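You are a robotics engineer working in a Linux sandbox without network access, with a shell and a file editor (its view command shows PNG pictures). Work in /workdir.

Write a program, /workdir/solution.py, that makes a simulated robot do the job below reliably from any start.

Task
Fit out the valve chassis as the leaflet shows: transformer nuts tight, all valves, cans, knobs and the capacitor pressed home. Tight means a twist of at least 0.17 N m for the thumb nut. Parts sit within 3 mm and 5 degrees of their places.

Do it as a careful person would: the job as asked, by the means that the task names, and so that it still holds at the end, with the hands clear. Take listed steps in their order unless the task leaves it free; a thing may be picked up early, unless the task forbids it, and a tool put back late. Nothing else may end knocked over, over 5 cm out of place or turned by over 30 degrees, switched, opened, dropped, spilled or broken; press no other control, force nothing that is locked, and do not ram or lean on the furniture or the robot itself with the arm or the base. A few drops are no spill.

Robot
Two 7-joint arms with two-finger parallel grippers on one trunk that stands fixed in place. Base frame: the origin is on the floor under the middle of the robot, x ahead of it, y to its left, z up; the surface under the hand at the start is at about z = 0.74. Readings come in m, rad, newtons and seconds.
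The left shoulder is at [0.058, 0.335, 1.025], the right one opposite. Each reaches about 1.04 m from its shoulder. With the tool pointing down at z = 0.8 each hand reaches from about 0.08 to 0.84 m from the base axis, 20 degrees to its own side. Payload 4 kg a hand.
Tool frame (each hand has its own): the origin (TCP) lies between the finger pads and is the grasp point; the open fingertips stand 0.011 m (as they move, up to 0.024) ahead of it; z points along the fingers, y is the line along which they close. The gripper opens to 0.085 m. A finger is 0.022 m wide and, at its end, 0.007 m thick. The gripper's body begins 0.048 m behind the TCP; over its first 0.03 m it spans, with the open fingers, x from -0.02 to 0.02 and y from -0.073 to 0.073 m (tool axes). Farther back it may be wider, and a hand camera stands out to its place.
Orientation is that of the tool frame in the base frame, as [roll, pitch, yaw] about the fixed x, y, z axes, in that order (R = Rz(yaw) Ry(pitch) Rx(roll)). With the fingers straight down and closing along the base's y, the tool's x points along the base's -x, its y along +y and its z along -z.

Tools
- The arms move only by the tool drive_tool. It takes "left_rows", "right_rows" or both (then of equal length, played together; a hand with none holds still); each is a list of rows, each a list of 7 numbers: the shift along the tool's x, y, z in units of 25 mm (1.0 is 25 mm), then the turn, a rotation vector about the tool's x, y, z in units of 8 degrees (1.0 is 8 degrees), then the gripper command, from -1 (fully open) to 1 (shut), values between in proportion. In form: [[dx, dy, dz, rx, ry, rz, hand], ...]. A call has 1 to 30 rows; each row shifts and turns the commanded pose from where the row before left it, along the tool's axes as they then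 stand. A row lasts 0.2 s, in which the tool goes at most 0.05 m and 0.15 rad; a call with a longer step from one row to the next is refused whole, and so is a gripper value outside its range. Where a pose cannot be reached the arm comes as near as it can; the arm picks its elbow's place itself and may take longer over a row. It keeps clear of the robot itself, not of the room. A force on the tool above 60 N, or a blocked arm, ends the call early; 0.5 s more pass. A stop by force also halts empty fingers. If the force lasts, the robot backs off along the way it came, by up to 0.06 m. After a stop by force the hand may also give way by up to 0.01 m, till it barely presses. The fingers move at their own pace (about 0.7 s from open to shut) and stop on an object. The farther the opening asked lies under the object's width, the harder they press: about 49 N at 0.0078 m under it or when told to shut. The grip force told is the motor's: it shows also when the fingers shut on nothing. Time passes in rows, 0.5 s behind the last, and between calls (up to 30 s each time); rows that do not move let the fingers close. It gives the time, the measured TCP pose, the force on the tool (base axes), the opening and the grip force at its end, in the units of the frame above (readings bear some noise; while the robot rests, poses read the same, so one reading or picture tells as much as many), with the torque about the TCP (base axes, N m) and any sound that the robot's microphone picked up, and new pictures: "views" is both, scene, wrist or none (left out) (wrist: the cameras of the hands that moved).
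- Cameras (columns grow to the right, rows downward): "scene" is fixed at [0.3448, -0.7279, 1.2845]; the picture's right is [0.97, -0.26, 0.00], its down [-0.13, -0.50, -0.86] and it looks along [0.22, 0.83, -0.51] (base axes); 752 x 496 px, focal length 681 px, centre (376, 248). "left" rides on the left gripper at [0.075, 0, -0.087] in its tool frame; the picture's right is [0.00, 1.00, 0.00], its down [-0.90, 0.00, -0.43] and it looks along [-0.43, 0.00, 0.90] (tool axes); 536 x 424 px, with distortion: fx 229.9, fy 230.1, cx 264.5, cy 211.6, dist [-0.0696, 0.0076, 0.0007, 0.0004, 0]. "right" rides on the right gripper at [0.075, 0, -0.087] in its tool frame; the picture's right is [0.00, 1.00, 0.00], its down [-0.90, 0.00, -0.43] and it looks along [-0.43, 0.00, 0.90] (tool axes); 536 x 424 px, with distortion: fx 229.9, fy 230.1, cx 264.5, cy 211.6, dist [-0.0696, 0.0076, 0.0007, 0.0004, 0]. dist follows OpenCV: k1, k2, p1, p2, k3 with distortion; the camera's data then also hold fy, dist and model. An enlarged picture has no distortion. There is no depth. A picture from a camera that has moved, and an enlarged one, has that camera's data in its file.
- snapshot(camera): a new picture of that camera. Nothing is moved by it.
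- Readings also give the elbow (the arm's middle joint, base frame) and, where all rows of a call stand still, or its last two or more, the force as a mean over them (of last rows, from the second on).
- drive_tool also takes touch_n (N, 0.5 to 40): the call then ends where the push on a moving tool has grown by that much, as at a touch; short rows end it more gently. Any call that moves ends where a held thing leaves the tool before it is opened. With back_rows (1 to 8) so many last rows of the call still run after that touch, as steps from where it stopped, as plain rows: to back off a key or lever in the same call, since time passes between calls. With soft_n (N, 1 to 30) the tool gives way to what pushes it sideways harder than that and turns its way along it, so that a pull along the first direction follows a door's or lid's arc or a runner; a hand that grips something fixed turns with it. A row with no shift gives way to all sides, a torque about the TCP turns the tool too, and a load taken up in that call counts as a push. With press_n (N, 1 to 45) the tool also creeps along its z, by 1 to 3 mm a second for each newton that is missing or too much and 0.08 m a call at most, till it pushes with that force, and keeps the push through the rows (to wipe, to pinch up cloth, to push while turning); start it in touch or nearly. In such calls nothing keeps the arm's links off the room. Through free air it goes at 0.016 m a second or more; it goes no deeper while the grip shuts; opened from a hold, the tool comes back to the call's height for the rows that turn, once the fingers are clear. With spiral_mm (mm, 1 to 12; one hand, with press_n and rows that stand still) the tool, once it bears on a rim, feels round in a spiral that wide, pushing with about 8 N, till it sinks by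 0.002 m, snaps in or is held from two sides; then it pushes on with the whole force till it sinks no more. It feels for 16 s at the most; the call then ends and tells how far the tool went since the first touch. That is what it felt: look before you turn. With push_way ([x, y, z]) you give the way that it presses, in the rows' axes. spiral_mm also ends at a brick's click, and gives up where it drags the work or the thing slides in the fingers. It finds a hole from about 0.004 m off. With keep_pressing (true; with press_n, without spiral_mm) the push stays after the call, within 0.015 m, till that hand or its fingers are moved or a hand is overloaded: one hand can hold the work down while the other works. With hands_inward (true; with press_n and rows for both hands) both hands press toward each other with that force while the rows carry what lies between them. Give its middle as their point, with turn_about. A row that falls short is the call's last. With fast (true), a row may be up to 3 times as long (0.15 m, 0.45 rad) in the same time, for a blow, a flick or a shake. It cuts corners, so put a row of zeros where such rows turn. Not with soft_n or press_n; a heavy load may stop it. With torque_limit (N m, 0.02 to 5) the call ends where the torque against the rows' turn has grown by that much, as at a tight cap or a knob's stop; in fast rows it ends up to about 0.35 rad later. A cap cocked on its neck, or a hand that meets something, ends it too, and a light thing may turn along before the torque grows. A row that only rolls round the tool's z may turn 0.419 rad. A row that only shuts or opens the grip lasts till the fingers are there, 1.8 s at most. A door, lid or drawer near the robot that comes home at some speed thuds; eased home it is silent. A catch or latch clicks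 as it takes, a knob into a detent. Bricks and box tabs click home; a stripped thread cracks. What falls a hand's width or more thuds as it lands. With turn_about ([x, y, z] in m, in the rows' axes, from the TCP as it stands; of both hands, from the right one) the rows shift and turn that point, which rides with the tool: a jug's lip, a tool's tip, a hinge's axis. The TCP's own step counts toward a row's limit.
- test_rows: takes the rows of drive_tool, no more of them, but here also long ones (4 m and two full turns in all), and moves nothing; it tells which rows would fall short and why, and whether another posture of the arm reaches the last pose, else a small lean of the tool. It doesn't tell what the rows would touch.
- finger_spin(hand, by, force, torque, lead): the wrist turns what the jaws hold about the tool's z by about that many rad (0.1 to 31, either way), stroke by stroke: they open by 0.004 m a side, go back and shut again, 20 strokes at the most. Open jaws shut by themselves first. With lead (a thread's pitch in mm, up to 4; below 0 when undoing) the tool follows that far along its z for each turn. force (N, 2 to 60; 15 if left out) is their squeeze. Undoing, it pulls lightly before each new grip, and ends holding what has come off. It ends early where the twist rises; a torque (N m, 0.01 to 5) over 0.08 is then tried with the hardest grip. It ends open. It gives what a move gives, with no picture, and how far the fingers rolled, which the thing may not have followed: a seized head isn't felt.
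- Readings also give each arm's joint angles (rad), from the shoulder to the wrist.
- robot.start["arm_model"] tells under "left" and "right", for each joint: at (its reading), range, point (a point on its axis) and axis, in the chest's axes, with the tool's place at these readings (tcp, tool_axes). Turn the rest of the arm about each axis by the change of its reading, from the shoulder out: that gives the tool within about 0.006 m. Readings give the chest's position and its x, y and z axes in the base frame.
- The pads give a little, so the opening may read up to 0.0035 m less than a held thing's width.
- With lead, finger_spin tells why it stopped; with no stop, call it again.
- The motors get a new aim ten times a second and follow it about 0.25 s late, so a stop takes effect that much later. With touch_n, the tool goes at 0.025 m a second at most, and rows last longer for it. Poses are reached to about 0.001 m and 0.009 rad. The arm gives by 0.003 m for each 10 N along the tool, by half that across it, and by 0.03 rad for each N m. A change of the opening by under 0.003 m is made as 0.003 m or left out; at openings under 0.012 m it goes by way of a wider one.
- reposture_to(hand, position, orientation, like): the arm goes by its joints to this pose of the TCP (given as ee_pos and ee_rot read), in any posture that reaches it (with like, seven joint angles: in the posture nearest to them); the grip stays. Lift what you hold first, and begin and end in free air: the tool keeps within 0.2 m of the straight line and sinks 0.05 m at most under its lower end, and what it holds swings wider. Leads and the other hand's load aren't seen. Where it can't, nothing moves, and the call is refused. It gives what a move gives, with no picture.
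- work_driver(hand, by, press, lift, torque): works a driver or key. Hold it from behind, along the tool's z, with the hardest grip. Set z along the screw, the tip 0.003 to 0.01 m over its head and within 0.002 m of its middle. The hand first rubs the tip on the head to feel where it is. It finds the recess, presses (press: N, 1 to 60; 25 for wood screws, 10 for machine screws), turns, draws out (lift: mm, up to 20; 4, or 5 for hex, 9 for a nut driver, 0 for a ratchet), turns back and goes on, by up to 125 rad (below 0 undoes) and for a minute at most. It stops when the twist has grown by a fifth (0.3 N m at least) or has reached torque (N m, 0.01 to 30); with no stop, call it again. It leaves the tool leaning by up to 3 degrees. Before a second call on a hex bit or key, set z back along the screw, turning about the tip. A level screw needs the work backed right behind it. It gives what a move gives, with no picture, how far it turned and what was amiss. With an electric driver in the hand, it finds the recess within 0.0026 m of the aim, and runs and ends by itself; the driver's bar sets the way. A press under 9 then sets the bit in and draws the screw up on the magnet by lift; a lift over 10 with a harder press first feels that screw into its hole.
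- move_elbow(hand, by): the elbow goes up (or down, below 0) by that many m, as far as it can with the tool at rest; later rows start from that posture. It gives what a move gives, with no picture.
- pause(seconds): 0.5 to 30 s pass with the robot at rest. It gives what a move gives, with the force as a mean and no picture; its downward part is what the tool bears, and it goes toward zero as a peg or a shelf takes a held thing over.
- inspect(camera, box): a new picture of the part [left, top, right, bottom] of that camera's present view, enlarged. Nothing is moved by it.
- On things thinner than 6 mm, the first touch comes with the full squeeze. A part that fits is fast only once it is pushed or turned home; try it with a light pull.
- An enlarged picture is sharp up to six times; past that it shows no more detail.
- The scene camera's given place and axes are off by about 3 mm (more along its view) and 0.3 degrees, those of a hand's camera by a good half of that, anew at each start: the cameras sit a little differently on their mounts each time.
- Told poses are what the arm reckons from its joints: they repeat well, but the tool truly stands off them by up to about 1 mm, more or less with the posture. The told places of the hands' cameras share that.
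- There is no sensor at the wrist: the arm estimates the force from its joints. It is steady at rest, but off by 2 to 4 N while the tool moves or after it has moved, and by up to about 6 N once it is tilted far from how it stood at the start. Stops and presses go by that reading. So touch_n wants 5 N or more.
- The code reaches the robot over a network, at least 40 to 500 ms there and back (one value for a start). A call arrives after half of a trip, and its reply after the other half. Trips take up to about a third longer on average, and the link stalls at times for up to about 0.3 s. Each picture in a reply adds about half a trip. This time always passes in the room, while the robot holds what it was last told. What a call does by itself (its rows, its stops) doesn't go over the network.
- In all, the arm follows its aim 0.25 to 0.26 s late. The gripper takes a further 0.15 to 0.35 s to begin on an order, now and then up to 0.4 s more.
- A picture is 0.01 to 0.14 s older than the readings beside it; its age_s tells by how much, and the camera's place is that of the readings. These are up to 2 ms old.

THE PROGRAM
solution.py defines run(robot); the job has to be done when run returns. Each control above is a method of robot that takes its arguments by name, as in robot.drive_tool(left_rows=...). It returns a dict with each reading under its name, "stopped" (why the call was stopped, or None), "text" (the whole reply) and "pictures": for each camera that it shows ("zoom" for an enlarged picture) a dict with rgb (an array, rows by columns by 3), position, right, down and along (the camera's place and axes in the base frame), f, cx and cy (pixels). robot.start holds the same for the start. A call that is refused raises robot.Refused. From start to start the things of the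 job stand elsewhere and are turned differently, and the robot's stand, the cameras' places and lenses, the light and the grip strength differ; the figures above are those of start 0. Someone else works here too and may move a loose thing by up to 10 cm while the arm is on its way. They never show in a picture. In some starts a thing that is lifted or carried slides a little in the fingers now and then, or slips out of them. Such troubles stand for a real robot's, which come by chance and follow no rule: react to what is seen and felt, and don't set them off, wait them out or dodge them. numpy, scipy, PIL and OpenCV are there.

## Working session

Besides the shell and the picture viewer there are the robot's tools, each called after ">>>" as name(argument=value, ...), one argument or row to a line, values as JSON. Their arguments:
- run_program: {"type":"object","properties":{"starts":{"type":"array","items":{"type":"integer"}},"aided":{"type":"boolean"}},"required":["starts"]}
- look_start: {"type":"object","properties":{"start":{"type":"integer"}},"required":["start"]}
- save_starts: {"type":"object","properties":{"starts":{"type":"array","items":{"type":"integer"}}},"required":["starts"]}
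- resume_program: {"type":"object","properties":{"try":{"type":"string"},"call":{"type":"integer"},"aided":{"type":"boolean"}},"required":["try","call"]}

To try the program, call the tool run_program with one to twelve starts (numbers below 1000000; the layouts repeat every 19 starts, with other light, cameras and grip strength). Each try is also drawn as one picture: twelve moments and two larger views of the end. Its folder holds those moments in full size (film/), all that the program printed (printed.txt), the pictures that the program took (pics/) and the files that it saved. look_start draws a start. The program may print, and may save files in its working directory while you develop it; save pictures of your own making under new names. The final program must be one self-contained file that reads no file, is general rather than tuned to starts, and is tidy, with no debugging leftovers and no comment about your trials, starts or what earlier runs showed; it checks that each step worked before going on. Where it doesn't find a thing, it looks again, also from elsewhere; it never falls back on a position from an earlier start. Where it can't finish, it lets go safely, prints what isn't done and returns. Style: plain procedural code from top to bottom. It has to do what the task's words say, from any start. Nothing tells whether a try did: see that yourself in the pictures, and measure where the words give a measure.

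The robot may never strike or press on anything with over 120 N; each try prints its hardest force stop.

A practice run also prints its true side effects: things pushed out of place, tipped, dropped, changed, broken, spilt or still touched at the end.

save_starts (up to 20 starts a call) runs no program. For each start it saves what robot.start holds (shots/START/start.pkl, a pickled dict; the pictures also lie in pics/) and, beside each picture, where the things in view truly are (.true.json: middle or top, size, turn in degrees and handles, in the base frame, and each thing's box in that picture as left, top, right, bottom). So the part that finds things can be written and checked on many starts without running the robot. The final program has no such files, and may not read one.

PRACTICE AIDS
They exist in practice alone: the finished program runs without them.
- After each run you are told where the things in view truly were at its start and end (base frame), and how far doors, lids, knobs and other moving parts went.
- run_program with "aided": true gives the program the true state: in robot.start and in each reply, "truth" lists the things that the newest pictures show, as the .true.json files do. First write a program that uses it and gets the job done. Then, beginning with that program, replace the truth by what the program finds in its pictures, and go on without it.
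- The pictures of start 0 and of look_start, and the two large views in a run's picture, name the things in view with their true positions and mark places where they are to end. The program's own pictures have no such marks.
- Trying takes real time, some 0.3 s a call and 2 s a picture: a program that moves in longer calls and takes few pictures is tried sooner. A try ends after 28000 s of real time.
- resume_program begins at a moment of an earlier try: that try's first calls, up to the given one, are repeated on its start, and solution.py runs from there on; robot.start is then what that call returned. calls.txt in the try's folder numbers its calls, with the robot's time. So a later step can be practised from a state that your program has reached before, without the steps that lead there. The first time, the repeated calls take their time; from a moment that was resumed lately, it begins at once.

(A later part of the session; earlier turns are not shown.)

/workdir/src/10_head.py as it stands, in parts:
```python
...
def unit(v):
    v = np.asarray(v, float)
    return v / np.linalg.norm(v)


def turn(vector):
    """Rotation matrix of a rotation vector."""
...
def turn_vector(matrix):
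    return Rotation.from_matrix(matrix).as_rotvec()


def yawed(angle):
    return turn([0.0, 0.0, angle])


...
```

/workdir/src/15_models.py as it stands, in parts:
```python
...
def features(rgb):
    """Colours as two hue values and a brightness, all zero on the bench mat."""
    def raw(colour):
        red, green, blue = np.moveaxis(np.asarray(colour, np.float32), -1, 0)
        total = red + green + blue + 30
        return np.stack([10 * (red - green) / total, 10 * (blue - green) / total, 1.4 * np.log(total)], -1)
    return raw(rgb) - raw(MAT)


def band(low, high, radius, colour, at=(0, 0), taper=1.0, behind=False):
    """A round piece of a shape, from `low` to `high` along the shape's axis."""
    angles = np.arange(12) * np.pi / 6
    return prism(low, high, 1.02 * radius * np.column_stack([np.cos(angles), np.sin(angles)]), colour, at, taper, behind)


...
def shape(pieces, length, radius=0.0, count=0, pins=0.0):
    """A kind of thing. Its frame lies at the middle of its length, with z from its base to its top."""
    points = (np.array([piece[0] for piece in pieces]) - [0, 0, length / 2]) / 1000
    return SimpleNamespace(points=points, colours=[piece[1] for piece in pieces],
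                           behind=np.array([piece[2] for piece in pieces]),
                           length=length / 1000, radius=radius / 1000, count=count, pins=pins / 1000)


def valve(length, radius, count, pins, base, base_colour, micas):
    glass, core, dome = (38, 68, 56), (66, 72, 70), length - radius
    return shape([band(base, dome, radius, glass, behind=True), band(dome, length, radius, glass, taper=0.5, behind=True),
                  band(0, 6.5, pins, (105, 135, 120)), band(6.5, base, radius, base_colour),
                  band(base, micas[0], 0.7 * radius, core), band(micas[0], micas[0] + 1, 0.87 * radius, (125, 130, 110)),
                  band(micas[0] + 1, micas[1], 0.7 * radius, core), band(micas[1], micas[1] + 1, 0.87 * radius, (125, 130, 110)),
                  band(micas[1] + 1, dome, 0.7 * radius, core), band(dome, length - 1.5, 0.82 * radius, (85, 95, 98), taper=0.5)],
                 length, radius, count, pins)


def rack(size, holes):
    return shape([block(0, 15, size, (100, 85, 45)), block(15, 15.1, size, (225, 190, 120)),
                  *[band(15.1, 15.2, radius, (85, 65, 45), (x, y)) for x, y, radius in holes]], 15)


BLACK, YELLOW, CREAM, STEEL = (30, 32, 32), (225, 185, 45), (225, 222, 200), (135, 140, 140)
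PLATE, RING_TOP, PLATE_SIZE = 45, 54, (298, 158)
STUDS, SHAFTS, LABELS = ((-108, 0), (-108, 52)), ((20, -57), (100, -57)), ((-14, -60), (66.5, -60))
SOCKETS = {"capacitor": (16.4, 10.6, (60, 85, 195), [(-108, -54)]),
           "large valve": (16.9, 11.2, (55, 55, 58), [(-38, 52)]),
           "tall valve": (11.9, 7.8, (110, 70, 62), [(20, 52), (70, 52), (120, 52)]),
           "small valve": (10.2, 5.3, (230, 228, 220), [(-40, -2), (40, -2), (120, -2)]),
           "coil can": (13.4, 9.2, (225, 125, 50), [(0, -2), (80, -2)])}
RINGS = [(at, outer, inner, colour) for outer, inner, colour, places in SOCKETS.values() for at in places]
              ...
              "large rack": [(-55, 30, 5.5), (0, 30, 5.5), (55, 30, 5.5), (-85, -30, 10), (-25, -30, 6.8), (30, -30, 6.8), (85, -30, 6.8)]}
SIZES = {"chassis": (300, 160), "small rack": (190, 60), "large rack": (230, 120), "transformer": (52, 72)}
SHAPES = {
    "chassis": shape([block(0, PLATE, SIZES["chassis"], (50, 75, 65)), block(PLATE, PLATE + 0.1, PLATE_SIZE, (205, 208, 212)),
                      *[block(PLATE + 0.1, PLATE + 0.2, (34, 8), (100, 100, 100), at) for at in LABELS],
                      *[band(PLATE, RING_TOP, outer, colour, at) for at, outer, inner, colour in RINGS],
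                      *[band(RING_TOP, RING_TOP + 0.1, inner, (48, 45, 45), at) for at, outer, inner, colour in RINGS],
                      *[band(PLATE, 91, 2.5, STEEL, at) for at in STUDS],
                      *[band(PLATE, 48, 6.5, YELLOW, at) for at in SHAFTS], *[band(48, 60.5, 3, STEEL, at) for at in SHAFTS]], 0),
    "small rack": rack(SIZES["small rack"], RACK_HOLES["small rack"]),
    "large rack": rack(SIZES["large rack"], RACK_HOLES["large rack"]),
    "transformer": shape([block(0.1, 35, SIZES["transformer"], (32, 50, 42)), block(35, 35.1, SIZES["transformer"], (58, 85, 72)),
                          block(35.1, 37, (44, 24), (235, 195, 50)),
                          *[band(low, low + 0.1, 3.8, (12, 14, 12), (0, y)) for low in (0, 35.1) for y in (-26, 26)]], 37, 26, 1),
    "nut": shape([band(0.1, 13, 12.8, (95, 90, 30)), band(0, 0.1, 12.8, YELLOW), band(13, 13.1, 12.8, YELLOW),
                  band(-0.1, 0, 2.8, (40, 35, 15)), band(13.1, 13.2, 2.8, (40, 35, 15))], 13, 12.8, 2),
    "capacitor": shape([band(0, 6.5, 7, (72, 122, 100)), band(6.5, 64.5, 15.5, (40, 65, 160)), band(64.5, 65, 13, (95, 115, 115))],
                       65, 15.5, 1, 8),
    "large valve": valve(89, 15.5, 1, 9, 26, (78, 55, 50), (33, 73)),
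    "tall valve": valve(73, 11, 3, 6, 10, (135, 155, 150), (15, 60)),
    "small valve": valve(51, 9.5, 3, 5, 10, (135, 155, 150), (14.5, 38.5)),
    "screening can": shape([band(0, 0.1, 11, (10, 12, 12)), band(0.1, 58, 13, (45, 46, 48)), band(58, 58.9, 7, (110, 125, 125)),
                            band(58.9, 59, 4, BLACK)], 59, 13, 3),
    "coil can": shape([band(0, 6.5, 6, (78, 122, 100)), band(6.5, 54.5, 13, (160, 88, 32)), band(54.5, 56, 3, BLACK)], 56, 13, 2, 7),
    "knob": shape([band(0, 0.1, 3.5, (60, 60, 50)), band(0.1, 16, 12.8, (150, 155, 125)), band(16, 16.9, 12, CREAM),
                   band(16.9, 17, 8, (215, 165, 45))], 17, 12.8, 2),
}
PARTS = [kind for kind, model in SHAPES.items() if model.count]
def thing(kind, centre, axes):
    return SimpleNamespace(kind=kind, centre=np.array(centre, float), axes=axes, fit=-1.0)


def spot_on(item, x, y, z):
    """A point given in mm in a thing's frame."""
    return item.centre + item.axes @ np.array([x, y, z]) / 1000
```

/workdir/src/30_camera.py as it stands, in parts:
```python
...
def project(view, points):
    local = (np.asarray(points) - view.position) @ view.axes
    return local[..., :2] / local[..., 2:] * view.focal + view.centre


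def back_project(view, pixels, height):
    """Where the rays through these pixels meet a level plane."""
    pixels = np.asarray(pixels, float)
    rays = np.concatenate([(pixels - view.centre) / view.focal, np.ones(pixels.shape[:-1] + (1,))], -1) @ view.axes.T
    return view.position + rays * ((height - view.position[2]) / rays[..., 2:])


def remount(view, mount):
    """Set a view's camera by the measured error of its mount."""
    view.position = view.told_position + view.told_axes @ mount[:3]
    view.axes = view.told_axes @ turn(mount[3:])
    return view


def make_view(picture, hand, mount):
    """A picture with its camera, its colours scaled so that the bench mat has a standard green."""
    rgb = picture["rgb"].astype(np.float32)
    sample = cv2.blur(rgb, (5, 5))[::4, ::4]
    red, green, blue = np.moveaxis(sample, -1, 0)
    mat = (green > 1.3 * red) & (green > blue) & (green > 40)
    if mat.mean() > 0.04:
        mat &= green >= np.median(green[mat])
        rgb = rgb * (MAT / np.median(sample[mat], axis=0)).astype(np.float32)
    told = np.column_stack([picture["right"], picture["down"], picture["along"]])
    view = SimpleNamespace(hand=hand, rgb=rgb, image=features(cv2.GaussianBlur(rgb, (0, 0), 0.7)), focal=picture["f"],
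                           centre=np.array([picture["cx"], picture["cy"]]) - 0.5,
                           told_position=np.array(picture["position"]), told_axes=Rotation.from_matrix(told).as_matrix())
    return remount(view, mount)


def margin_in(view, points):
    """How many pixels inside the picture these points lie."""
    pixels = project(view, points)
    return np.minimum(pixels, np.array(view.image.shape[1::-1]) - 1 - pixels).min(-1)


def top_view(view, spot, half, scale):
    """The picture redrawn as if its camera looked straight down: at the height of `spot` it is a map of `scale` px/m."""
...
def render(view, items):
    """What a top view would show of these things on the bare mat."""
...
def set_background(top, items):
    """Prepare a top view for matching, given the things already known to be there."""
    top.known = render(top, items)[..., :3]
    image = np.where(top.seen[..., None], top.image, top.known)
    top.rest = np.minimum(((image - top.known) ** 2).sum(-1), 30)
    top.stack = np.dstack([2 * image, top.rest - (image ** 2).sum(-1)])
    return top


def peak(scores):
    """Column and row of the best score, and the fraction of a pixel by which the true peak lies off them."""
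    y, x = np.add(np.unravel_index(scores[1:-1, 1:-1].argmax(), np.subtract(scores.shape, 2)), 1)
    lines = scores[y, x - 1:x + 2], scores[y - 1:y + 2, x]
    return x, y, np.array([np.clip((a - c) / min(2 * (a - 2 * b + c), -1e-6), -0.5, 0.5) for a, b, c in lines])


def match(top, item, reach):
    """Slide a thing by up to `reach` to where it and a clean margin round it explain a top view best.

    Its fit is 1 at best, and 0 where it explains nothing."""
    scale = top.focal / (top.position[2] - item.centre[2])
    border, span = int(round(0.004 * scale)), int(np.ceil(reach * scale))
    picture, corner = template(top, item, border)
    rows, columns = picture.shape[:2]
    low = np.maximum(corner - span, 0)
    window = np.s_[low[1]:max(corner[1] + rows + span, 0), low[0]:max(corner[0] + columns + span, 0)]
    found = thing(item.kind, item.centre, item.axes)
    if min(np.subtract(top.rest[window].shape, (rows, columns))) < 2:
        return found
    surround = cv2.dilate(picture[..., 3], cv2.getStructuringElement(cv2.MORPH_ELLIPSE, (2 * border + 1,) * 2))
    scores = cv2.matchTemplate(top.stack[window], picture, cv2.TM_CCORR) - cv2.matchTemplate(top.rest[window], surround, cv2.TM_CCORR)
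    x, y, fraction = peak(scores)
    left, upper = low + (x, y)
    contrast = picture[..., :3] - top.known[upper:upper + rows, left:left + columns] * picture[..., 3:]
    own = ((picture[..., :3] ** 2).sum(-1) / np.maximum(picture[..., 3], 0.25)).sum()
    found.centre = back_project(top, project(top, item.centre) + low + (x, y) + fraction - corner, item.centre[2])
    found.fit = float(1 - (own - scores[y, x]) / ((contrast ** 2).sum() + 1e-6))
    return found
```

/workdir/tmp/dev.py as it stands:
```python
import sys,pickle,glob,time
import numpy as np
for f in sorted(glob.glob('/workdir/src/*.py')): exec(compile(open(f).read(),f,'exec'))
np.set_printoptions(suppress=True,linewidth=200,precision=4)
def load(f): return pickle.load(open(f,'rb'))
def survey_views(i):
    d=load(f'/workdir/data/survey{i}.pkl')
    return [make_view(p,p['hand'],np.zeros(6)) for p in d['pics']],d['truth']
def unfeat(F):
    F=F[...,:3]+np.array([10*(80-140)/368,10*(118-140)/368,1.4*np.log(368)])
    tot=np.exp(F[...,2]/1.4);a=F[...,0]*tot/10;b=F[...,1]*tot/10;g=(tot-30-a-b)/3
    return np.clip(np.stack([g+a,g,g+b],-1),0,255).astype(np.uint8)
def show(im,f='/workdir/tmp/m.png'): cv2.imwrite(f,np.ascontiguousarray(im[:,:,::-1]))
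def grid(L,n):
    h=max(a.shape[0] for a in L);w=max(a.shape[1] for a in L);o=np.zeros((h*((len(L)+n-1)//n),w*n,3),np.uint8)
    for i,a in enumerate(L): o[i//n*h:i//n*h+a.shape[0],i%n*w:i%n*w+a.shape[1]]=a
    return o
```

View /workdir/tmp/m.png

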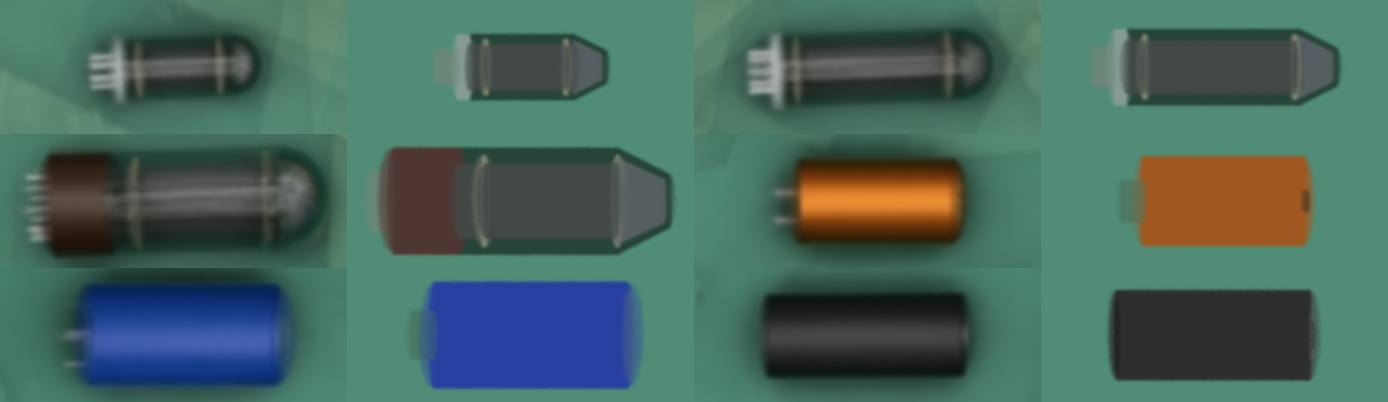

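```bash
cd /workdir && python3 - <<'E'
p='/workdir/src/15_models.py';s=open(p).read()
i=s.index('def valve(');j=s.index('def rack(')
s=s[:i]+'''def valve(length, radius, count, pins, base, base_colour):
    glass, dome = (31, 59, 47), length - 0.6 * radius
    return shape([band(base, dome, radius, glass, behind=True), band(dome, length, 0.9 * radius, glass, taper=0.5, behind=True),
                  band(0, 6.5, pins, (95, 115, 105)), band(6.5, base, radius, base_colour),
                  band(base, dome, 0.7 * radius, (62, 68, 62)), band(dome, length - 1.5, 0.75 * radius, (62, 73, 66), taper=0.5)],
                 length, radius, count, pins)


'''+s[j:]
rep={"valve(89, 15.5, 1, 9, 26, (78, 55, 50), (33, 73))":"valve(89, 15.5, 1, 9, 26, (48, 41, 32))",
"valve(73, 11, 3, 6, 10, (135, 155, 150), (15, 60))":"valve(73, 11, 3, 6, 10, (110, 128, 120))",
"valve(51, 9.5, 3, 5, 10, (135, 155, 150), (14.5, 38.5))":"valve(51, 9.5, 3, 5, 10, (110, 128, 120))",
"(50, 75, 65)":"(43, 68, 56)","(205, 208, 212)":"(196, 198, 194)","(100, 100, 100)":"(110, 110, 108)","(48, 45, 45)":"(42, 36, 32)",
"(60, 85, 195)":"(58, 85, 165)","(55, 55, 58)":"(55, 55, 53)","(110, 70, 62)":"(95, 67, 55)","(230, 228, 220)":"(200, 198, 186)","(225, 125, 50)":"(195, 115, 50)",
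"(32, 50, 42)":"(12, 27, 18)","(58, 85, 72)":"(52, 72, 55)","(235, 195, 50)":"YELLOW",
"BLACK, YELLOW, CREAM, STEEL = (30, 32, 32), (225, 185, 45), (225, 222, 200), (135, 140, 140)":"BLACK, YELLOW, CREAM, STEEL = (12, 15, 12), (210, 175, 50), (225, 220, 187), (115, 119, 115)",
"(12, 14, 12)":"BLACK","(72, 122, 100)":"(65, 105, 90)","(40, 65, 160)":"(29, 63, 130)","(95, 115, 115)":"(35, 65, 56)",
"(10, 12, 12)":"BLACK","(45, 46, 48)":"(31, 37, 35)","(110, 125, 125)":"(52, 75, 65)","(78, 122, 100)":"(65, 105, 85)","(160, 88, 32)":"(105, 66, 23)",
"(150, 155, 125)":"(107, 115, 86)","(215, 165, 45)":"YELLOW"}
for a,b in rep.items():
    assert a in s,a
    s=s.replace(a,b)
open(p,'w').write(s)
E
cat > src/40_find.py <<'E'

# ---------------------------------------------------------------- finding things

def bench_map(views, height, scale, known=()):
    """All pictures joined into one map at this height, each place taken from the camera nearest above it."""
    middle, half = np.array([0.63, 0.08, height]), np.array([0.39, 0.74])
    tops = [set_background(top_view(view, middle, half, scale), known) for view in views]
    rows, columns = tops[0].seen.shape
    whole = SimpleNamespace(position=middle + 100 * UP, axes=tops[0].axes, focal=100 * scale, centre=np.array([columns // 2, rows // 2]))
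    whole.places = back_project(whole, np.dstack(np.meshgrid(np.arange(columns), np.arange(rows))), height)
    whole.owner = np.argmin([np.where(top.seen, np.linalg.norm(whole.places - top.position, axis=-1), 9) for top in tops], axis=0)
    pick = (whole.owner, *np.indices((rows, columns)))
    whole.image, whole.seen, whole.strange = (np.array([getattr(top, name) for top in tops])[pick] for name in ("image", "seen", "rest"))
    return set_background(whole, [])


def best_of(items):
    return max(items, key=lambda item: item.fit)


def match_all(tops, item, reach):
    matches = [match(top, item, reach) for top in tops]
    found = thing(item.kind, np.mean([each.centre for each in matches], axis=0), item.axes)
    found.fit = np.mean([each.fit for each in matches])
    return found


def refine(tops, item, reach, steps=(8, 4, 2, 1)):
    """Shift and turn a thing, in ever smaller steps of degrees, till it fits these top views best."""
    best = match_all(tops, item, reach)
    for step in np.radians(steps):
        best = best_of([best] + [match_all(tops, thing(best.kind, best.centre, yawed(angle) @ best.axes), 0.004) for angle in (-step, step)])
    return best


def find_large(views, kind, top_height, known):
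    """Look for the chassis or a rack all over the bench."""
    whole = set_background(bench_map(views, TABLE + top_height, 250), known)
    centre = [0.63, 0.08, TABLE + SHAPES[kind].length / 2]
    rough = best_of([match(whole, thing(kind, centre, yawed(angle)), 0.8) for angle in np.radians(np.arange(0, 180, 12))])
    fine = [set_background(bench_map(views, TABLE + top_height, 500), known)]
    return best_of([refine(fine, thing(kind, rough.centre, yawed(angle) @ rough.axes), 0.012, (4, 2, 1, 0.5)) for angle in (0, np.pi)])


def find_leaflet_and_wall(job, views):
    """The leaflet is known by its foot on the bench, the side wall by the end of the mat."""
    whole = bench_map(views, TABLE, 500, [job.chassis])
    red, blue, brightness = np.moveaxis(cv2.blur(whole.image, (3, 3)), -1, 0)
    mat = whole.seen & (np.hypot(red, blue) < 0.6)
    job.wall = whole.places[mat.sum(1) > 0.4 * mat.sum(1).max(), 0, 1].max()
    paper = whole.seen & (np.hypot(red - 1.7, blue - 0.3) < 0.6) & (brightness > -0.2) & (whole.strange > 1.5) & (whole.places[..., 0] > 0.7)
    paper = cv2.morphologyEx(cv2.morphologyEx(paper.astype(np.uint8), cv2.MORPH_OPEN, np.ones((9, 2))), cv2.MORPH_CLOSE, np.ones((5, 5)))
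    front = whole.places[np.arange(len(paper)), paper.argmax(1)][paper.any(1)]
    best = (0.1 * 500, None)
    for angle in np.radians(np.arange(-20, 20.1, 0.5)):
        depth, along, _ = (front @ yawed(angle)).T
        together = (np.abs(depth - depth[:, None]) < 0.004) & (np.abs(along - along[:, None] - LEAFLET_WIDTH / 2) < LEAFLET_WIDTH / 2 + 0.002)
        if len(front) and together.sum(1).max() > best[0]:
            foot = front[together[together.sum(1).argmax()]]
            best = len(foot), [thing("leaflet", (foot[0] + foot[-1]) / 2, yawed(angle))]
    return best[1] or []


def sight_landmarks(job, view, hiding, reach):
    """The chassis's landmarks that a picture shows, each with its pixel."""
    scale = min(2000, 1.2 * view.focal / (view.position[2] - TABLE - PLATE / 1000))
    top = top_view(view, spot_on(job.chassis, 0, 0, PLATE), 0.2, scale)
    expected = render(top, [job.chassis, *fitted_parts(job), *hiding])[..., :3]
    half, span = int(0.018 * scale), int(reach * scale)
    sightings = []
    for mark in LANDMARKS:
        point = spot_on(job.chassis, *mark)
        pixel = project(top, point)
        u, v = np.round(pixel).astype(int)
        window = np.s_[v - half - span:v + half + span + 1, u - half - span:u + half + span + 1]
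        if top.seen[max(v - half + 2, 0):v + half - 1, max(u - half + 2, 0):u + half - 1].all() and margin_in(top, point) > half + span + 1:
            scores = cv2.matchTemplate(top.image[window], expected[v - half:v + half + 1, u - half:u + half + 1], cv2.TM_CCOEFF_NORMED)
            x, y, fraction = peak(scores)
            if scores[y, x] > 0.8 and scores[y, x] == scores.max():
                sightings.append((mark, project(view, back_project(top, pixel + (x, y) + fraction - span, point[2]))))
    return sightings


def fit_chassis(job, views, reach, hiding=(), calibrate=False):
    """Place the chassis by its landmarks and, if asked, measure how the cameras sit. Tells how many landmarks agree."""
    seen = [(view, sight_landmarks(job, view, hiding, reach)) for view in views]
    seen = [(view, *map(np.array, zip(*sightings))) for view, sightings in seen if sightings]
    if sum(len(marks) for _, marks, _ in seen) < 2:
        return 0
    centre, axes = job.chassis.centre, job.chassis.axes

    def misses(guess):
        job.chassis.centre, job.chassis.axes = centre + [guess[0], guess[1], 0], yawed(guess[2]) @ axes
        if calibrate:
            job.mount = dict(zip(HANDS, guess[3:].reshape(2, 6)))
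        found = [back_project(remount(view, job.mount[view.hand]), pixels, TABLE + marks[:, 2:] / 1000) for view, marks, pixels in seen]
        told = [job.chassis.centre + marks @ job.chassis.axes.T / 1000 for _, marks, _ in seen]
        return (np.vstack(found) - np.vstack(told))[:, :2].ravel() / 0.0005

    spread = np.r_[0.02, 0.02, 0.05 if calibrate else 0.01, ([0.002] * 3 + [0.003] * 3) * 2 * calibrate]
    start = np.r_[0, 0, 0, np.concatenate([job.mount[hand] for hand in HANDS])][:len(spread)]
    answer = least_squares(lambda guess: np.r_[misses(guess), guess / spread], start, x_scale=spread, loss="soft_l1").x
    agreeing = (np.hypot(*misses(answer).reshape(-1, 2).T) < 3).sum()
    for view in views:
        remount(view, job.mount[view.hand])
    return agreeing


def fitted_parts(job):
    return [thing(kind, spot_on(job.chassis, *place), job.chassis.axes) for kind, place in job.fitted]


def fixtures(job):
    return [job.chassis, *job.furniture, *fitted_parts(job)]


def floor_at(job, point):
    """The height of what a part rests on here: the bench, a rack or the chassis's plate."""
    for item in [job.chassis, *job.furniture]:
        if item.kind in SIZES and (np.abs((point - item.centre) @ item.axes)[:2] * 2000 < SIZES[item.kind]).all():
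            return TABLE + (PLATE / 1000 if item is job.chassis else SHAPES[item.kind].length)
    return TABLE


def is_lying(part):
    return abs(part.axes[2, 2]) < 0.5


def flipped(part):
    return thing(part.kind, part.centre, part.axes @ turn([np.pi, 0, 0]))


def resting_poses(job, kind, view, place):
    """The ways in which a part seen toward this place may be resting."""
    model = SHAPES[kind]
    if kind == "transformer":
        ways = [(yawed(angle), model.length / 2) for angle in np.radians(np.arange(0, 180, 15))]
    else:
        ways = [(np.eye(3), model.length / 2)] + [(turn([np.pi, 0, 0]), model.length / 2)] * ("valve" not in kind and kind != "nut")
        ways += [(yawed(angle) @ turn([0, np.pi / 2, 0]), model.radius) for angle in np.radians(np.arange(0, 360 if "valve" in kind else 180, 18))]
    poses = []
    for axes, height in ways:
        for floor in (TABLE, TABLE + SHAPES["large rack"].length, TABLE + PLATE / 1000):
            sunk = 0.0065 * (model.pins > 0 and floor > TABLE and axes[2, 2] > 0.5)
            centre = back_project(view, project(view, place), floor + height - sunk)
            if abs(floor_at(job, centre) - floor) < 0.001:
                poses.append(thing(kind, centre, axes))
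    return poses


def overlap(a, b):
    """Whether two parts would take up the same room."""
    core = a.centre + np.linspace(-0.4, 0.4, 7)[:, None] * SHAPES[a.kind].length * a.axes[:, 2]
    return clearance(core, solids_of(b)) < 0.6 * SHAPES[a.kind].radius


def views_of(views, part, known, most, scale):
    """Top views round a part, from the cameras nearest above it."""
    near = sorted(views, key=lambda view: (margin_in(view, part.centre) < 30, np.linalg.norm(view.position - part.centre)))
    near = near[:1] + [view for view in near[1:most] if margin_in(view, part.centre) >= 50]
    return [set_background(top_view(view, part.centre, 0.09, scale), known) for view in near]


def end_marks(view, part):
    """How plainly a lying part shows thin bright marks where its pins, or its lid's ring, should be; and the view's slant on them."""
    model = SHAPES[part.kind]
    outward, depths = (-part.axes[:, 2], np.linspace(0.001, 0.005, 9)) if model.pins else (part.axes[:, 2], np.linspace(0, 0.001, 3))
    end = part.centre + outward * model.length / 2
    points = end - depths[:, None, None] * outward + np.linspace(-0.012, 0.012, 61)[:, None] * unit(np.cross(UP, outward))
    pixels = project(view, points).astype(np.float32)
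    profile = cv2.remap(view.image[..., 2], pixels[..., 0], pixels[..., 1], cv2.INTER_LINEAR).mean(0, keepdims=True)
    marks = (profile - cv2.morphologyEx(profile, cv2.MORPH_OPEN, np.ones((1, 13))))[0, 7:-7].max()
    return marks, unit(view.position - end) @ outward * (margin_in(view, end) > 15)


def right_way_round(views, known, part, scale):
    """Which end of a lying part is its base."""
    if not is_lying(part):
        return part
    ways = [match_all(views_of(views, part, known, 2, scale), way, 0.008) for way in (part, flipped(part))]
    if part.kind not in ("capacitor", "coil can", "screening can"):
        return best_of(ways)
    vote = 0.0
    for view in views:
        if margin_in(view, part.centre) > 30:
            top, = views_of([view], part, known, 1, scale)
            for sign, way in zip((1, -1), ways):
                marks, slant = end_marks(view, match(top, way, 0.004))
                weight = np.clip(slant + 0.08 if SHAPES[part.kind].pins else slant - 0.08, 0, 0.25)
                vote += sign * weight * np.clip(marks - 0.33, -0.3, 0.3)
    return ways[0] if vote >= 0 else ways[1]


def find_parts(job, views):
    """The loose parts: every spot that the known things leave unexplained is tried against each missing kind."""
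    wanted = {kind: SHAPES[kind].count - sum(fitted == kind for fitted, _ in job.fitted) for kind in PARTS}
    found, tried = [], []
    for least in (0.45, 0.3, 0.15):
        missing = [kind for kind in PARTS if sum(part.kind == kind for part in found) < wanted[kind]]
        if not missing:
            break
        known = fixtures(job) + found
        whole = bench_map(views, TABLE + 0.012, 500, known)
        blobs = cv2.GaussianBlur(cv2.erode(np.minimum(whole.strange, 5), np.ones((3, 3))), (0, 0), 3)
        x, y, _ = np.moveaxis(whole.places, -1, 0)
        seeds = (blobs == cv2.dilate(blobs, np.ones((13, 13)))) & (blobs > 0.9) & (x < 0.95) & (y < job.wall - 0.01)
        tried = [candidate for candidate in tried if candidate.fit > 0.15]
        for place, owner in zip(whole.places[seeds], whole.owner[seeds]):
            if clearance(place[None], [solid for item in job.furniture if item.kind == "leaflet" for solid in solids_of(item)]) > 0:
                top = set_background(top_view(views[owner], place, 0.1, 500), known)
                for kind in missing:
                    matches = [match(top, pose, SHAPES[kind].length / 3 + 0.008) for pose in resting_poses(job, kind, views[owner], place)]
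                    if matches and best_of(matches).fit > 0:
                        rough = best_of(matches)
                        tried.append(refine(views_of(views, rough, known, 2, 800), rough, 0.008, (6, 3)))
        for candidate in sorted(tried, key=lambda part: -part.fit / USUAL_FIT.get(part.kind, 0.8)):
            room = sum(part.kind == candidate.kind for part in found) < wanted[candidate.kind]
            if room and candidate.fit > least and not any(overlap(candidate, part) or overlap(part, candidate) for part in found):
                found.append(candidate)
    for i, part in enumerate(found):
        known = fixtures(job) + found[:i] + found[i + 1:]
        part = right_way_round(views, known, part, 1200)
        found[i] = refine(views_of(views, part, known, 2, 1200), part, 0.004, (3, 1.5))
    return found

E
python3 - <<'E'
p='/workdir/src/15_models.py';s=open(p).read()
s=s.replace('SIZES = {','''LANDMARKS = ([(*at, RING_TOP) for at, *_ in RINGS] + [(*at, PLATE) for at in SHAFTS + LABELS]
             + [(x * PLATE_SIZE[0] / 2, y * PLATE_SIZE[1] / 2, PLATE) for x in (-1, 1) for y in (-1, 1)])
LEAFLET_WIDTH, LEAFLET_SLANT, LEAFLET_LEAN = 0.411, 0.3, np.radians(30)
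USUAL_FIT = {"small valve": 0.6, "tall valve": 0.6, "large valve": 0.65}
SIZES = {''')
s=s.replace('''    "small rack": rack(''','''    "leaflet": shape([(np.tile([[0, -205, 0], [0, 205, 0], [150, 205, 260], [150, -205, 260]], (6, 1)), [*features((150, 148, 140)).tolist(), 1.0], False)], 0),
    "small rack": rack(''')
s+='''

def solids_of(item):
    """A thing as boxes (three half sizes) and cylinders (radius and half length), each with its centre and axes."""
    model = SHAPES[item.kind]
    if item.kind == "chassis":
        posts = [(at, outer, RING_TOP) for at, outer, *_ in RINGS] + [(at, 2.5, 91) for at in STUDS] + [(at, 3, 60.5) for at in SHAFTS]
        return ([(spot_on(item, 0, 0, PLATE / 2), item.axes, np.array([*SIZES["chassis"], PLATE]) / 2000)]
                + [(spot_on(item, *at, top / 2), item.axes, np.array([radius, top / 2]) / 1000) for at, radius, top in posts])
    if item.kind == "leaflet":
        axes = item.axes @ turn([0, LEAFLET_LEAN, 0])
        return [(item.centre + axes @ [0.15, 0, LEAFLET_SLANT / 2], axes, np.array([0.3, LEAFLET_WIDTH + 0.01, LEAFLET_SLANT]) / 2)]
    if item.kind in SIZES:
        return [(item.centre, item.axes, np.array([*SIZES[item.kind], 1000 * model.length]) / 2000)]
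    return [(item.centre, item.axes, np.array([model.radius, model.length / 2]))]


def clearance(points, solids):
    """The least distance of these points from the solids; below 0 inside one."""
    least = 1.0
    for centre, axes, half in solids:
        local = np.abs((points - centre) @ axes)
        if len(half) == 2:
            local = np.column_stack([np.hypot(local[:, 0], local[:, 1]), local[:, 2]])
        beyond = local - half
        least = min(least, (np.linalg.norm(np.maximum(beyond, 0), axis=1) + np.minimum(beyond.max(1), 0)).min())
    return least

'''
open(p,'w').write(s)
E
cat > tmp/evalfind.py <<'E'
import sys
exec(open('/workdir/tmp/dev.py').read())
TI=load('/workdir/tmp/truthitems.pkl')
def perceive(V):
    job=SimpleNamespace(fitted=[],mount={h:np.zeros(6) for h in HANDS},furniture=[]);t=[time.process_time()]
    job.chassis=find_large(V,'chassis',.045,[]);f0=job.chassis.fit;t.append(time.process_time())
    n=[fit_chassis(job,V,.008,calibrate=True),fit_chassis(job,V,.003,calibrate=True)];t.append(time.process_time())
    job.furniture=find_leaflet_and_wall(job,V)
    for k in ('large rack','small rack'): job.furniture.append(find_large(V,k,.015,[job.chassis]+job.furniture))
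    t.append(time.process_time());job.loose=find_parts(job,V);t.append(time.process_time())
    return job,f0,n,np.diff(t)
if __name__=='__main__':
  for i in map(int,sys.argv[1:]):
    V,T=survey_views(i);job,f0,n,t=perceive(V);c=TI[i][0]
    print(i,'chassis',round(f0,2),n,np.round((job.chassis.centre-c.centre)[:2]*1000,1),round(np.degrees(turn_vector(job.chassis.axes@c.axes.T)[2]),1),'furn',[(f.kind[:5],round(f.fit,2)) for f in job.furniture],'wall',round(job.wall,3),'t',np.round(t,1),'N',len(job.loose))
    used=[];s=''
    for it in TI[i][1:]:
        p=min(job.loose,key=lambda p:np.linalg.norm(p.centre-it.centre));d=np.linalg.norm(p.centre-it.centre)*1000;a=np.degrees(np.arccos(np.clip(p.axes[:,2]@it.axes[:,2],-1,1)));used.append(id(p))
        if p.kind!=it.kind or d>3.5 or a>6 or p.fit<.45: s+=f'   {it.kind} {it.centre} -> {p.kind} d {d:.1f} a {a:.0f} fit {p.fit:.2f}\n'
    print(s+'   extra',[(p.kind,round(p.fit,2),round(p.axes[2,2])) for p in job.loose if id(p) not in used],flush=True)
    pickle.dump(job,open(f'/workdir/data/world{i}.pkl','wb'))
E
export OMP_NUM_THREADS=1; python3 tmp/evalfind.py 2 6
```

```text
2 chassis 0.71 [0, 0] [291.8  77.9] 0.5 furn [('leafl', -1.0), ('large', np.float64(0.96)), ('small', np.float64(0.23))] wall 0.774 t [ 2.2  1.2  5.2 38.2] N 18
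   extra [('knob', np.float64(0.91), 1), ('nut', np.float64(0.86), 1), ('nut', np.float64(0.83), 1)]
6 chassis 0.93 [np.int64(39), np.int64(40)] [-1.1  0.7] 0.1 furn [('leafl', -1.0), ('large', np.float64(0.97)), ('small', np.float64(0.48))] wall 0.676 t [ 1.8  1.2  4.1 90.2] N 18
   extra [('nut', np.float64(0.89), 1), ('nut', np.float64(0.88), 1), ('knob', np.float64(0.79), 1)]
```

```bash
cd /workdir && python3 - <<'E'
p='/workdir/src/30_camera.py';s=open(p).read()
a=s.index("    surround = cv2.dilate");
s=s[:a]+'''    body = picture[..., 3]
    margin = cv2.dilate(body, cv2.getStructuringElement(cv2.MORPH_ELLIPSE, (2 * border + 1,) * 2)) - body
    scores = cv2.matchTemplate(top.stack[window], picture, cv2.TM_CCORR) - cv2.matchTemplate(top.rest[window], margin, cv2.TM_CCORR)
    x, y, fraction = peak(scores)
    under = np.s_[low[1] + y:low[1] + y + rows, low[0] + x:low[0] + x + columns]
    contrast = picture[..., :3] - top.known[under] * picture[..., 3:]
    left_over = ((top.stack[under][..., :3] / 2 - top.known[under] - contrast) ** 2).sum(-1)
    found.centre = back_project(top, project(top, item.centre) + low + (x, y) + fraction - corner, item.centre[2])
    found.fit = float(1 - (left_over * (body + margin)).sum() / ((contrast ** 2).sum() + 1e-6))
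    return found

'''
s=s.replace("top.rest = np.minimum(((image - top.known) ** 2).sum(-1), 30)","top.rest = ((image - top.known) ** 2).sum(-1)")
open(p,'w').write(s)
p='/workdir/src/40_find.py';s=open(p).read()
a=s.index("    rough = best_of([match(whole");b=s.index("def find_leaflet_and_wall")
s=s[:a]+'''    rough = sorted((match(whole, thing(kind, centre, yawed(angle)), 0.8) for angle in np.radians(np.arange(0, 360, 7.2))), key=lambda item: item.fit)
    fine = [set_background(bench_map(views, TABLE + top_height, 500), known)]
    return best_of([refine(fine, item, 0.012, (3, 1.5, 0.7, 0.4)) for item in rough[-3:]])


'''+s[b:]
open(p,'w').write(s)
E
cat > tmp/q.py <<'E'
exec(open('/workdir/tmp/evalfind.py').read().split("if __name__")[0])
import cProfile,pstats
cv2.setNumThreads(1)
V,T=survey_views(6)
pr=cProfile.Profile();pr.enable();job,f0,n,t=perceive(V);pr.disable();print(t,[(f.kind,f.fit) for f in job.furniture]);pstats.Stats(pr).sort_stats('cumtime').print_stats(22)
whole=bench_map(V,TABLE+.012,500,fixtures(job))
blobs = cv2.GaussianBlur(cv2.erode(np.minimum(whole.strange, 5), np.ones((3, 3))), (0, 0), 3)
seeds = (blobs == cv2.dilate(blobs, np.ones((13, 13)))) & (blobs > 0.9)
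im=np.dstack([np.clip(blobs*50,0,255).astype(np.uint8)]*3);im[cv2.dilate(seeds.astype(np.uint8),np.ones((3,3)))>0]=(255,0,0)
show(np.hstack([unfeat(whole.image),im]))
E
python3 tmp/q.py | cut -c1-150
```

```text
[ 2.6583  1.0536  4.8733 25.6649] [('leaflet', -1.0), ('large rack', np.float64(0.9713323712348938)), ('small rack', np.float64(0.9539725184440613))]
         1437932 function calls (1437723 primitive calls) in 34.270 seconds

   Ordered by: cumulative time
   List reduced from 326 to 22 due to restriction <22>

   ncalls  tottime  percall  cumtime  percall filename:lineno(function)
        1    0.031    0.031   34.270   34.270 <string>:4(perceive)
        1    0.046    0.046   25.674   25.674 /workdir/src/40_find.py:194(find_parts)
     6925    1.418    0.000   22.066    0.003 /workdir/src/30_camera.py:108(match)
    13951   16.648    0.001   16.648    0.001 {matchTemplate}
     1227    0.024    0.000    6.819    0.006 /workdir/src/40_find.py:21(match_all)
      233    0.015    0.000    6.707    0.029 /workdir/src/40_find.py:28(refine)
        3    0.001    0.000    6.468    2.156 /workdir/src/40_find.py:36(find_large)
        8    0.258    0.032    5.972    0.746 /workdir/src/40_find.py:4(bench_map)
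      644    1.220    0.002    4.429    0.007 /workdir/src/30_camera.py:92(set_background)
      666    0.100    0.000    3.848    0.006 /workdir/src/30_camera.py:45(top_view)
      267    0.007    0.000    3.140    0.012 /workdir/src/40_find.py:157(views_of)
     7605    0.132    0.000    3.017    0.000 /workdir/src/30_camera.py:72(render)
    87842    2.644    0.000    2.644    0.000 {method 'reduce' of 'numpy.ufunc' objects}
7980/7830    0.042    0.000    2.518    0.000 {built-in method builtins.sorted}
     1332    2.431    0.002    2.431    0.002 {warpPerspective}
     6925    0.309    0.000    2.151    0.000 /workdir/src/30_camera.py:82(template)
      153    0.002    0.000    2.127    0.014 /workdir/src/40_find.py:40(<genexpr>)
    22152    0.037    0.000    2.002    0.000 {method 'sum' of 'numpy.ndarray' objects}
    10705    0.583    0.000    1.751    0.000 /workdir/src/30_camera.py:62(draw)
      315    0.109    0.000    1.353    0.004 /workdir/src/40_find.py:133(resting_poses)
      531    1.107    0.002    1.107    0.002 {GaussianBlur}
```

View /workdir/tmp/m.png

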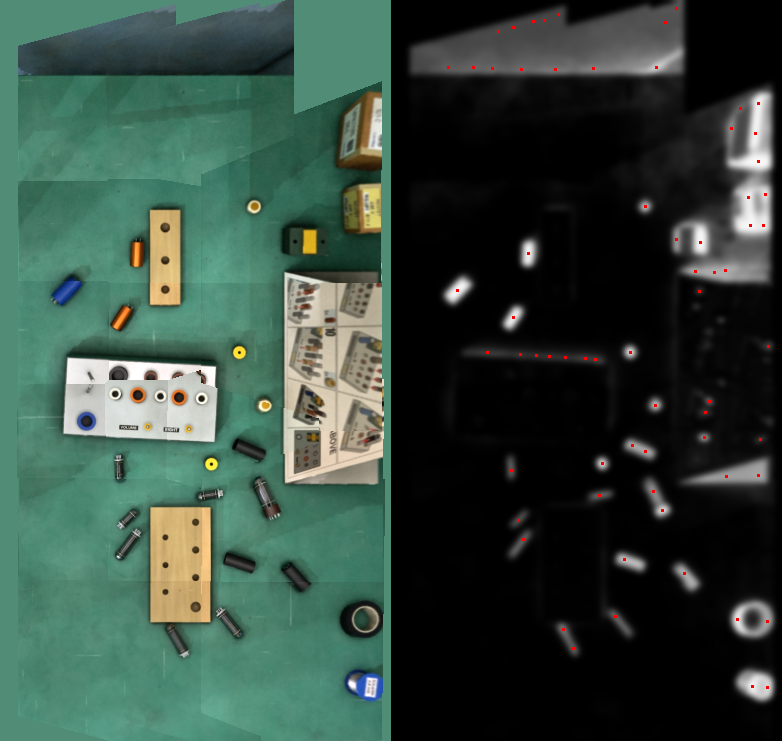

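```bash
cd /workdir && python3 - <<'E'
p='/workdir/src/30_camera.py';s=open(p).read()
a=s.index("def make_view");b=s.index("def margin_in")
s=s[:a]+'''def make_view(picture, hand, mount):
    """A picture with its camera, its light evened out so that the bench mat has a standard green all over."""
    rgb = cv2.GaussianBlur(picture["rgb"].astype(np.float32), (0, 0), 0.7)
    sample = cv2.resize(rgb, None, fx=0.25, fy=0.25, interpolation=cv2.INTER_AREA)
    red, green, blue = np.moveaxis(sample, -1, 0)
    mat = (green > 1.35 * red) & (green > blue) & (blue > red) & (green > 35)
    light = np.tile(MAT.astype(np.float32), sample.shape[:2] + (1,))
    if mat.mean() > 0.04:
        blur = 0.25 * picture["f"] * 0.035 / (picture["position"][2] - TABLE)
        weight = (cv2.erode(mat.astype(np.float32), np.ones((3, 3))) * (green / 140) ** 2)[..., None]
        usual = np.percentile(sample[mat], 70, axis=0)
        light = (cv2.GaussianBlur(sample * weight, (0, 0), blur) + 0.02 * usual) / (cv2.GaussianBlur(weight, (0, 0), blur)[..., None] + 0.02)
    told = np.column_stack([picture["right"], picture["down"], picture["along"]])
    view = SimpleNamespace(hand=hand, image=features(rgb * cv2.resize(MAT / light, rgb.shape[1::-1])), focal=picture["f"],
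                           centre=np.array([picture["cx"], picture["cy"]]) - 0.5,
                           told_position=np.array(picture["position"]), told_axes=Rotation.from_matrix(told).as_matrix())
    return remount(view, mount)


'''+s[b:]
open(p,'w').write(s)
p='/workdir/src/15_models.py';s=open(p).read()
s=s.replace("return raw(rgb) - raw(MAT)","return raw(rgb) - raw(MAT)")
open(p,'w').write(s)
p='/workdir/src/40_find.py';s=open(p).read()
a=s.index("                top = set_background(top_view(views[owner], place, 0.1, 500)");b=s.index("        for candidate in sorted(tried")
s=s[:a]+'''                tried += candidates_at(job, views, views[owner], place, missing, known)
'''+s[b:]
s=s.replace("def find_parts(",'''def candidates_at(job, views, view, place, kinds, known):
    """The likeliest parts, of these kinds, to be what a picture shows at a place."""
    top = set_background(top_view(view, place, 0.1, 330), known)
    middle = tuple(slice(size // 2 - 1, size // 2 + 2) for size in top.rest.shape)
    hue = top.image[middle].mean((0, 1))[:2]
    rough = []
    for kind in kinds:
        if np.linalg.norm(np.array(SHAPES[kind].colours)[:, :2] - hue, axis=1).min() < 0.8 + 0.35 * np.linalg.norm(hue):
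            matches = [match(top, pose, SHAPES[kind].length / 3 + 0.008) for pose in resting_poses(job, kind, view, place)]
            rough += sorted(matches, key=lambda part: -part.fit)[:1]
    rough = sorted(rough, key=lambda part: -part.fit / USUAL_FIT.get(part.kind, 0.8))[:2]
    return [refine(views_of(views, part, known, 2, 700), part, 0.006, (6, 3)) for part in rough if part.fit > 0.1]


def find_parts(''')
open(p,'w').write(s)
p='/workdir/tmp/dev.py';s=open(p).read()
s+="cv2.setNumThreads(1)\nnp.set_printoptions(legacy='1.25')\n"
open(p,'w').write(s)
E
export OMP_NUM_THREADS=1; (python3 tmp/evalfind.py 0 1 2 3 4 5 6 7 8 9 > tmp/a.txt 2>&1 &  python3 tmp/evalfind.py 10 11 12 13 14 15 16 17 18 > tmp/b.txt 2>&1; wait); cat tmp/a.txt tmp/b.txt
```

```text
0 chassis 0.92 [36, 36] [-0.5  0.1] 0.0 furn [('leafl', -1.0), ('large', 0.97), ('small', 0.94)] wall 0.794 t [ 3.4  1.3  5.3 12.1] N 18
   extra [('nut', 0.93, 1), ('knob', 0.86, 1), ('nut', 0.87, 1)]
1 chassis 0.96 [29, 29] [-0.8  0.8] 0.2 furn [('leafl', -1.0), ('large', 0.97), ('small', 0.95)] wall 0.792 t [ 2.8  1.3  6.6 10.4] N 18
   extra [('nut', 0.92, 1), ('knob', 0.9, 1), ('nut', 0.88, 1)]
2 chassis 0.93 [41, 41] [0.1 1.1] 0.0 furn [('leafl', -1.0), ('large', 0.97), ('small', 0.64)] wall 0.774 t [ 2.4  1.1  5.2 18.3] N 18
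   extra [('knob', 0.91, 1), ('nut', 0.86, 1), ('nut', 0.83, 1)]
3 chassis 0.92 [40, 41] [ 2.  -0.6] 0.5 furn [('leafl', -1.0), ('large', 0.96), ('small', 0.96)] wall 0.674 t [2.6 1.3 5.6 7.3] N 18
   extra [('nut', 0.9, 1), ('knob', 0.84, 1), ('nut', 0.59, 0)]
4 chassis 0.93 [26, 26] [-0.5 -1.6] -0.1 furn [('leafl', -1.0), ('large', 0.97), ('small', 0.65)] wall 0.77 t [ 2.8  1.1  4.8 23.3] N 18
   screening can [ 0.753 -0.037  0.753] -> screening can d 2.7 a 180 fit 0.73
   extra [('knob', 0.88, 1), ('nut', 0.87, 1), ('nut', 0.82, 1)]
5 chassis 0.92 [28, 28] [-0.4  0.2] -0.5 furn [('leafl', -1.0), ('large', 0.92), ('small', 0.94)] wall 0.79 t [ 2.7  1.3  6.6 10.5] N 18
   coil can [0.645 0.129 0.753] -> coil can d 16.7 a 90 fit 0.49
   screening can [ 0.767 -0.038  0.753] -> screening can d 2.3 a 180 fit 0.77
   extra [('knob', 0.84, 1), ('nut', 0.89, 1), ('nut', 0.83, 1)]
6 chassis 0.92 [39, 40] [-1.1  0.6] 0.1 furn [('leafl', -1.0), ('large', 0.98), ('small', 0.95)] wall 0.676 t [2.4 1.2 4.7 7.2] N 18
   extra [('nut', 0.91, 1), ('nut', 0.9, 1), ('knob', 0.79, 1)]
7 chassis 0.93 [31, 30] [-0.4  1.2] 0.3 furn [('leafl', -1.0), ('large', 0.98), ('small', 0.96)] wall 0.794 t [ 1.9  1.   4.9 10.5] N 18
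   extra [('knob', 0.9, 1), ('nut', 0.87, 1), ('nut', 0.83, 1)]
8 chassis 0.93 [44, 44] [-2.6  1.4] 0.0 furn [('leafl', -1.0), ('large', 0.96), ('small', 0.62)] wall 0.676 t [2.  1.  4.6 8.4] N 18
   tall valve [ 0.8   -0.269  0.751] -> tall valve d 3.5 a 2 fit 0.70
   large valve [ 0.373  -0.309   0.7555] -> large valve d 3.7 a 3 fit 0.77
   capacitor [0.716  0.32   0.7555] -> capacitor d 3.8 a 0 fit 0.89
   screening can [0.737 0.051 0.753] -> screening can d 3.5 a 0 fit 0.76
   screening can [ 0.747 -0.1    0.753] -> screening can d 4.2 a 1 fit 0.72
   screening can [ 0.751 -0.353  0.753] -> screening can d 3.5 a 0 fit 0.76
   knob [0.752 0.381 0.749] -> knob d 4.4 a 0 fit 0.91
   extra [('nut', 0.91, 1), ('knob', 0.88, 1), ('nut', 0.87, 1)]
9 chassis 0.94 [33, 34] [ 2.  -0.3] 0.2 furn [('leafl', -1.0), ('large', 0.97), ('small', 0.65)] wall 0.77 t [ 1.9  1.1  6.  22.6] N 18
   screening can [ 0.785 -0.275  0.753] -> screening can d 2.8 a 179 fit 0.74
   extra [('nut', 0.87, 1), ('knob', 0.86, 1), ('nut', 0.83, 1)]
10 chassis 0.93 [33, 33] [0.1 0.1] 0.2 furn [('leafl', -1.0), ('large', 0.98), ('small', 0.63)] wall 0.772 t [ 3.   1.3  6.5 30.9] N 18
   screening can [ 0.704 -0.249  0.769] -> screening can d 0.7 a 0 fit 0.45
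   extra [('nut', 0.91, 1), ('knob', 0.88, 1), ('nut', 0.82, 1)]
11 chassis 0.92 [38, 38] [-1.8 -1.1] 0.3 furn [('leafl', -1.0), ('large', 0.95), ('small', 0.63)] wall 0.77 t [ 2.2  1.   5.4 12.3] N 18
   screening can [ 0.828 -0.164  0.753] -> screening can d 3.0 a 180 fit 0.77
   extra [('nut', 0.92, 1), ('knob', 0.91, 1), ('nut', 0.87, 1)]
12 chassis 0.94 [38, 37] [-1.5  0.6] 0.0 furn [('leafl', -1.0), ('large', 0.96), ('small', 0.93)] wall 0.724 t [1.9 1.  4.8 9. ] N 18
   screening can [ 0.797 -0.412  0.753] -> screening can d 2.8 a 180 fit 0.72
   extra [('nut', 0.91, 1), ('knob', 0.88, 1), ('nut', 0.86, 1)]
13 chassis 0.92 [46, 47] [-0.9  0. ] 0.0 furn [('leafl', -1.0), ('large', 0.96), ('small', 0.96)] wall 0.674 t [2.6 1.2 4.9 6.2] N 18
   capacitor [0.372  0.369  0.7555] -> capacitor d 6.2 a 180 fit 0.92
   screening can [ 0.869 -0.382  0.753] -> screening can d 21.2 a 90 fit 0.51
   extra [('nut', 0.91, 1), ('nut', 0.88, 1), ('knob', 0.84, 1)]
14 chassis 0.91 [33, 34] [0.1 0. ] 0.1 furn [('leafl', -1.0), ('large', 0.98), ('small', 0.96)] wall 0.792 t [ 2.1  1.1  5.  13.7] N 18
   screening can [ 0.404 -0.071  0.753] -> screening can d 1.4 a 179 fit 0.75
   screening can [ 0.699 -0.123  0.769] -> screening can d 0.6 a 0 fit 0.36
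   extra [('knob', 0.9, 1), ('nut', 0.9, 1), ('nut', 0.86, 1)]
15 chassis 0.92 [39, 41] [-2.   1.5] -0.1 furn [('leafl', -1.0), ('large', 0.96), ('small', 0.65)] wall 0.774 t [ 2.   1.1  4.7 19.5] N 18
   small valve [ 0.638  -0.397   0.7495] -> small valve d 3.6 a 4 fit 0.73
   small valve [ 0.675  -0.144   0.7495] -> small valve d 3.6 a 6 fit 0.36
   screening can [ 0.914 -0.147  0.753] -> screening can d 3.6 a 1 fit 0.69
   screening can [ 0.778 -0.225  0.753] -> screening can d 3.7 a 0 fit 0.74
   extra [('knob', 0.89, 1), ('nut', 0.86, 1), ('nut', 0.85, 1)]
16 chassis 0.92 [30, 31] [-2.1  0.4] -0.2 furn [('leafl', -1.0), ('large', 0.97), ('small', 0.94)] wall 0.79 t [ 1.8  1.   4.7 16.4] N 18
   small valve [0.739  0.077  0.7495] -> small valve d 0.8 a 3 fit 0.43
   extra [('nut', 0.86, 1), ('knob', 0.84, 1), ('nut', 0.72, 1)]
17 chassis 0.93 [32, 31] [-2.5  1.6] -0.4 furn [('leafl', -1.0), ('large', 0.97), ('small', 0.6)] wall 0.772 t [ 2.7  1.3  6.7 21.6] N 18
   transformer [0.856 0.422 0.758] -> transformer d 4.9 a 0 fit 0.84
   small valve [ 0.749  -0.049   0.7495] -> small valve d 3.9 a 5 fit 0.61
   small valve [0.73   0.023  0.7495] -> small valve d 3.6 a 3 fit 0.65
   tall valve [ 0.746 -0.159  0.751] -> tall valve d 3.9 a 2 fit 0.65
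   large valve [ 0.477  -0.381   0.7555] -> large valve d 4.1 a 2 fit 0.65
   coil can [0.732 0.3   0.753] -> coil can d 3.8 a 1 fit 0.81
   capacitor [0.614  0.566  0.7555] -> capacitor d 4.3 a 1 fit 0.88
   screening can [ 0.419 -0.054  0.753] -> screening can d 2.6 a 180 fit 0.75
   screening can [ 0.894 -0.235  0.753] -> screening can d 4.9 a 1 fit 0.73
   extra [('knob', 0.87, 1), ('nut', 0.83, 1), ('nut', 0.78, 1)]
18 chassis 0.91 [38, 37] [-0.4  1.8] -0.2 furn [('leafl', -1.0), ('large', 0.98), ('small', 0.95)] wall 0.678 t [1.9 1.  5.3 9. ] N 17
   tall valve [ 0.656 -0.482  0.751] -> tall valve d 6.7 a 1 fit 0.61
   tall valve [ 0.68  -0.335  0.785] -> small valve d 86.5 a 90 fit 0.60
   coil can [0.746 0.397 0.753] -> coil can d 3.6 a 0 fit 0.78
   screening can [ 0.671 -0.143  0.753] -> screening can d 3.8 a 2 fit 0.68
   screening can [ 0.785 -0.202  0.753] -> screening can d 3.5 a 0 fit 0.69
   extra [('nut', 0.91, 1), ('knob', 0.86, 1), ('nut', 0.78, 1)]
```

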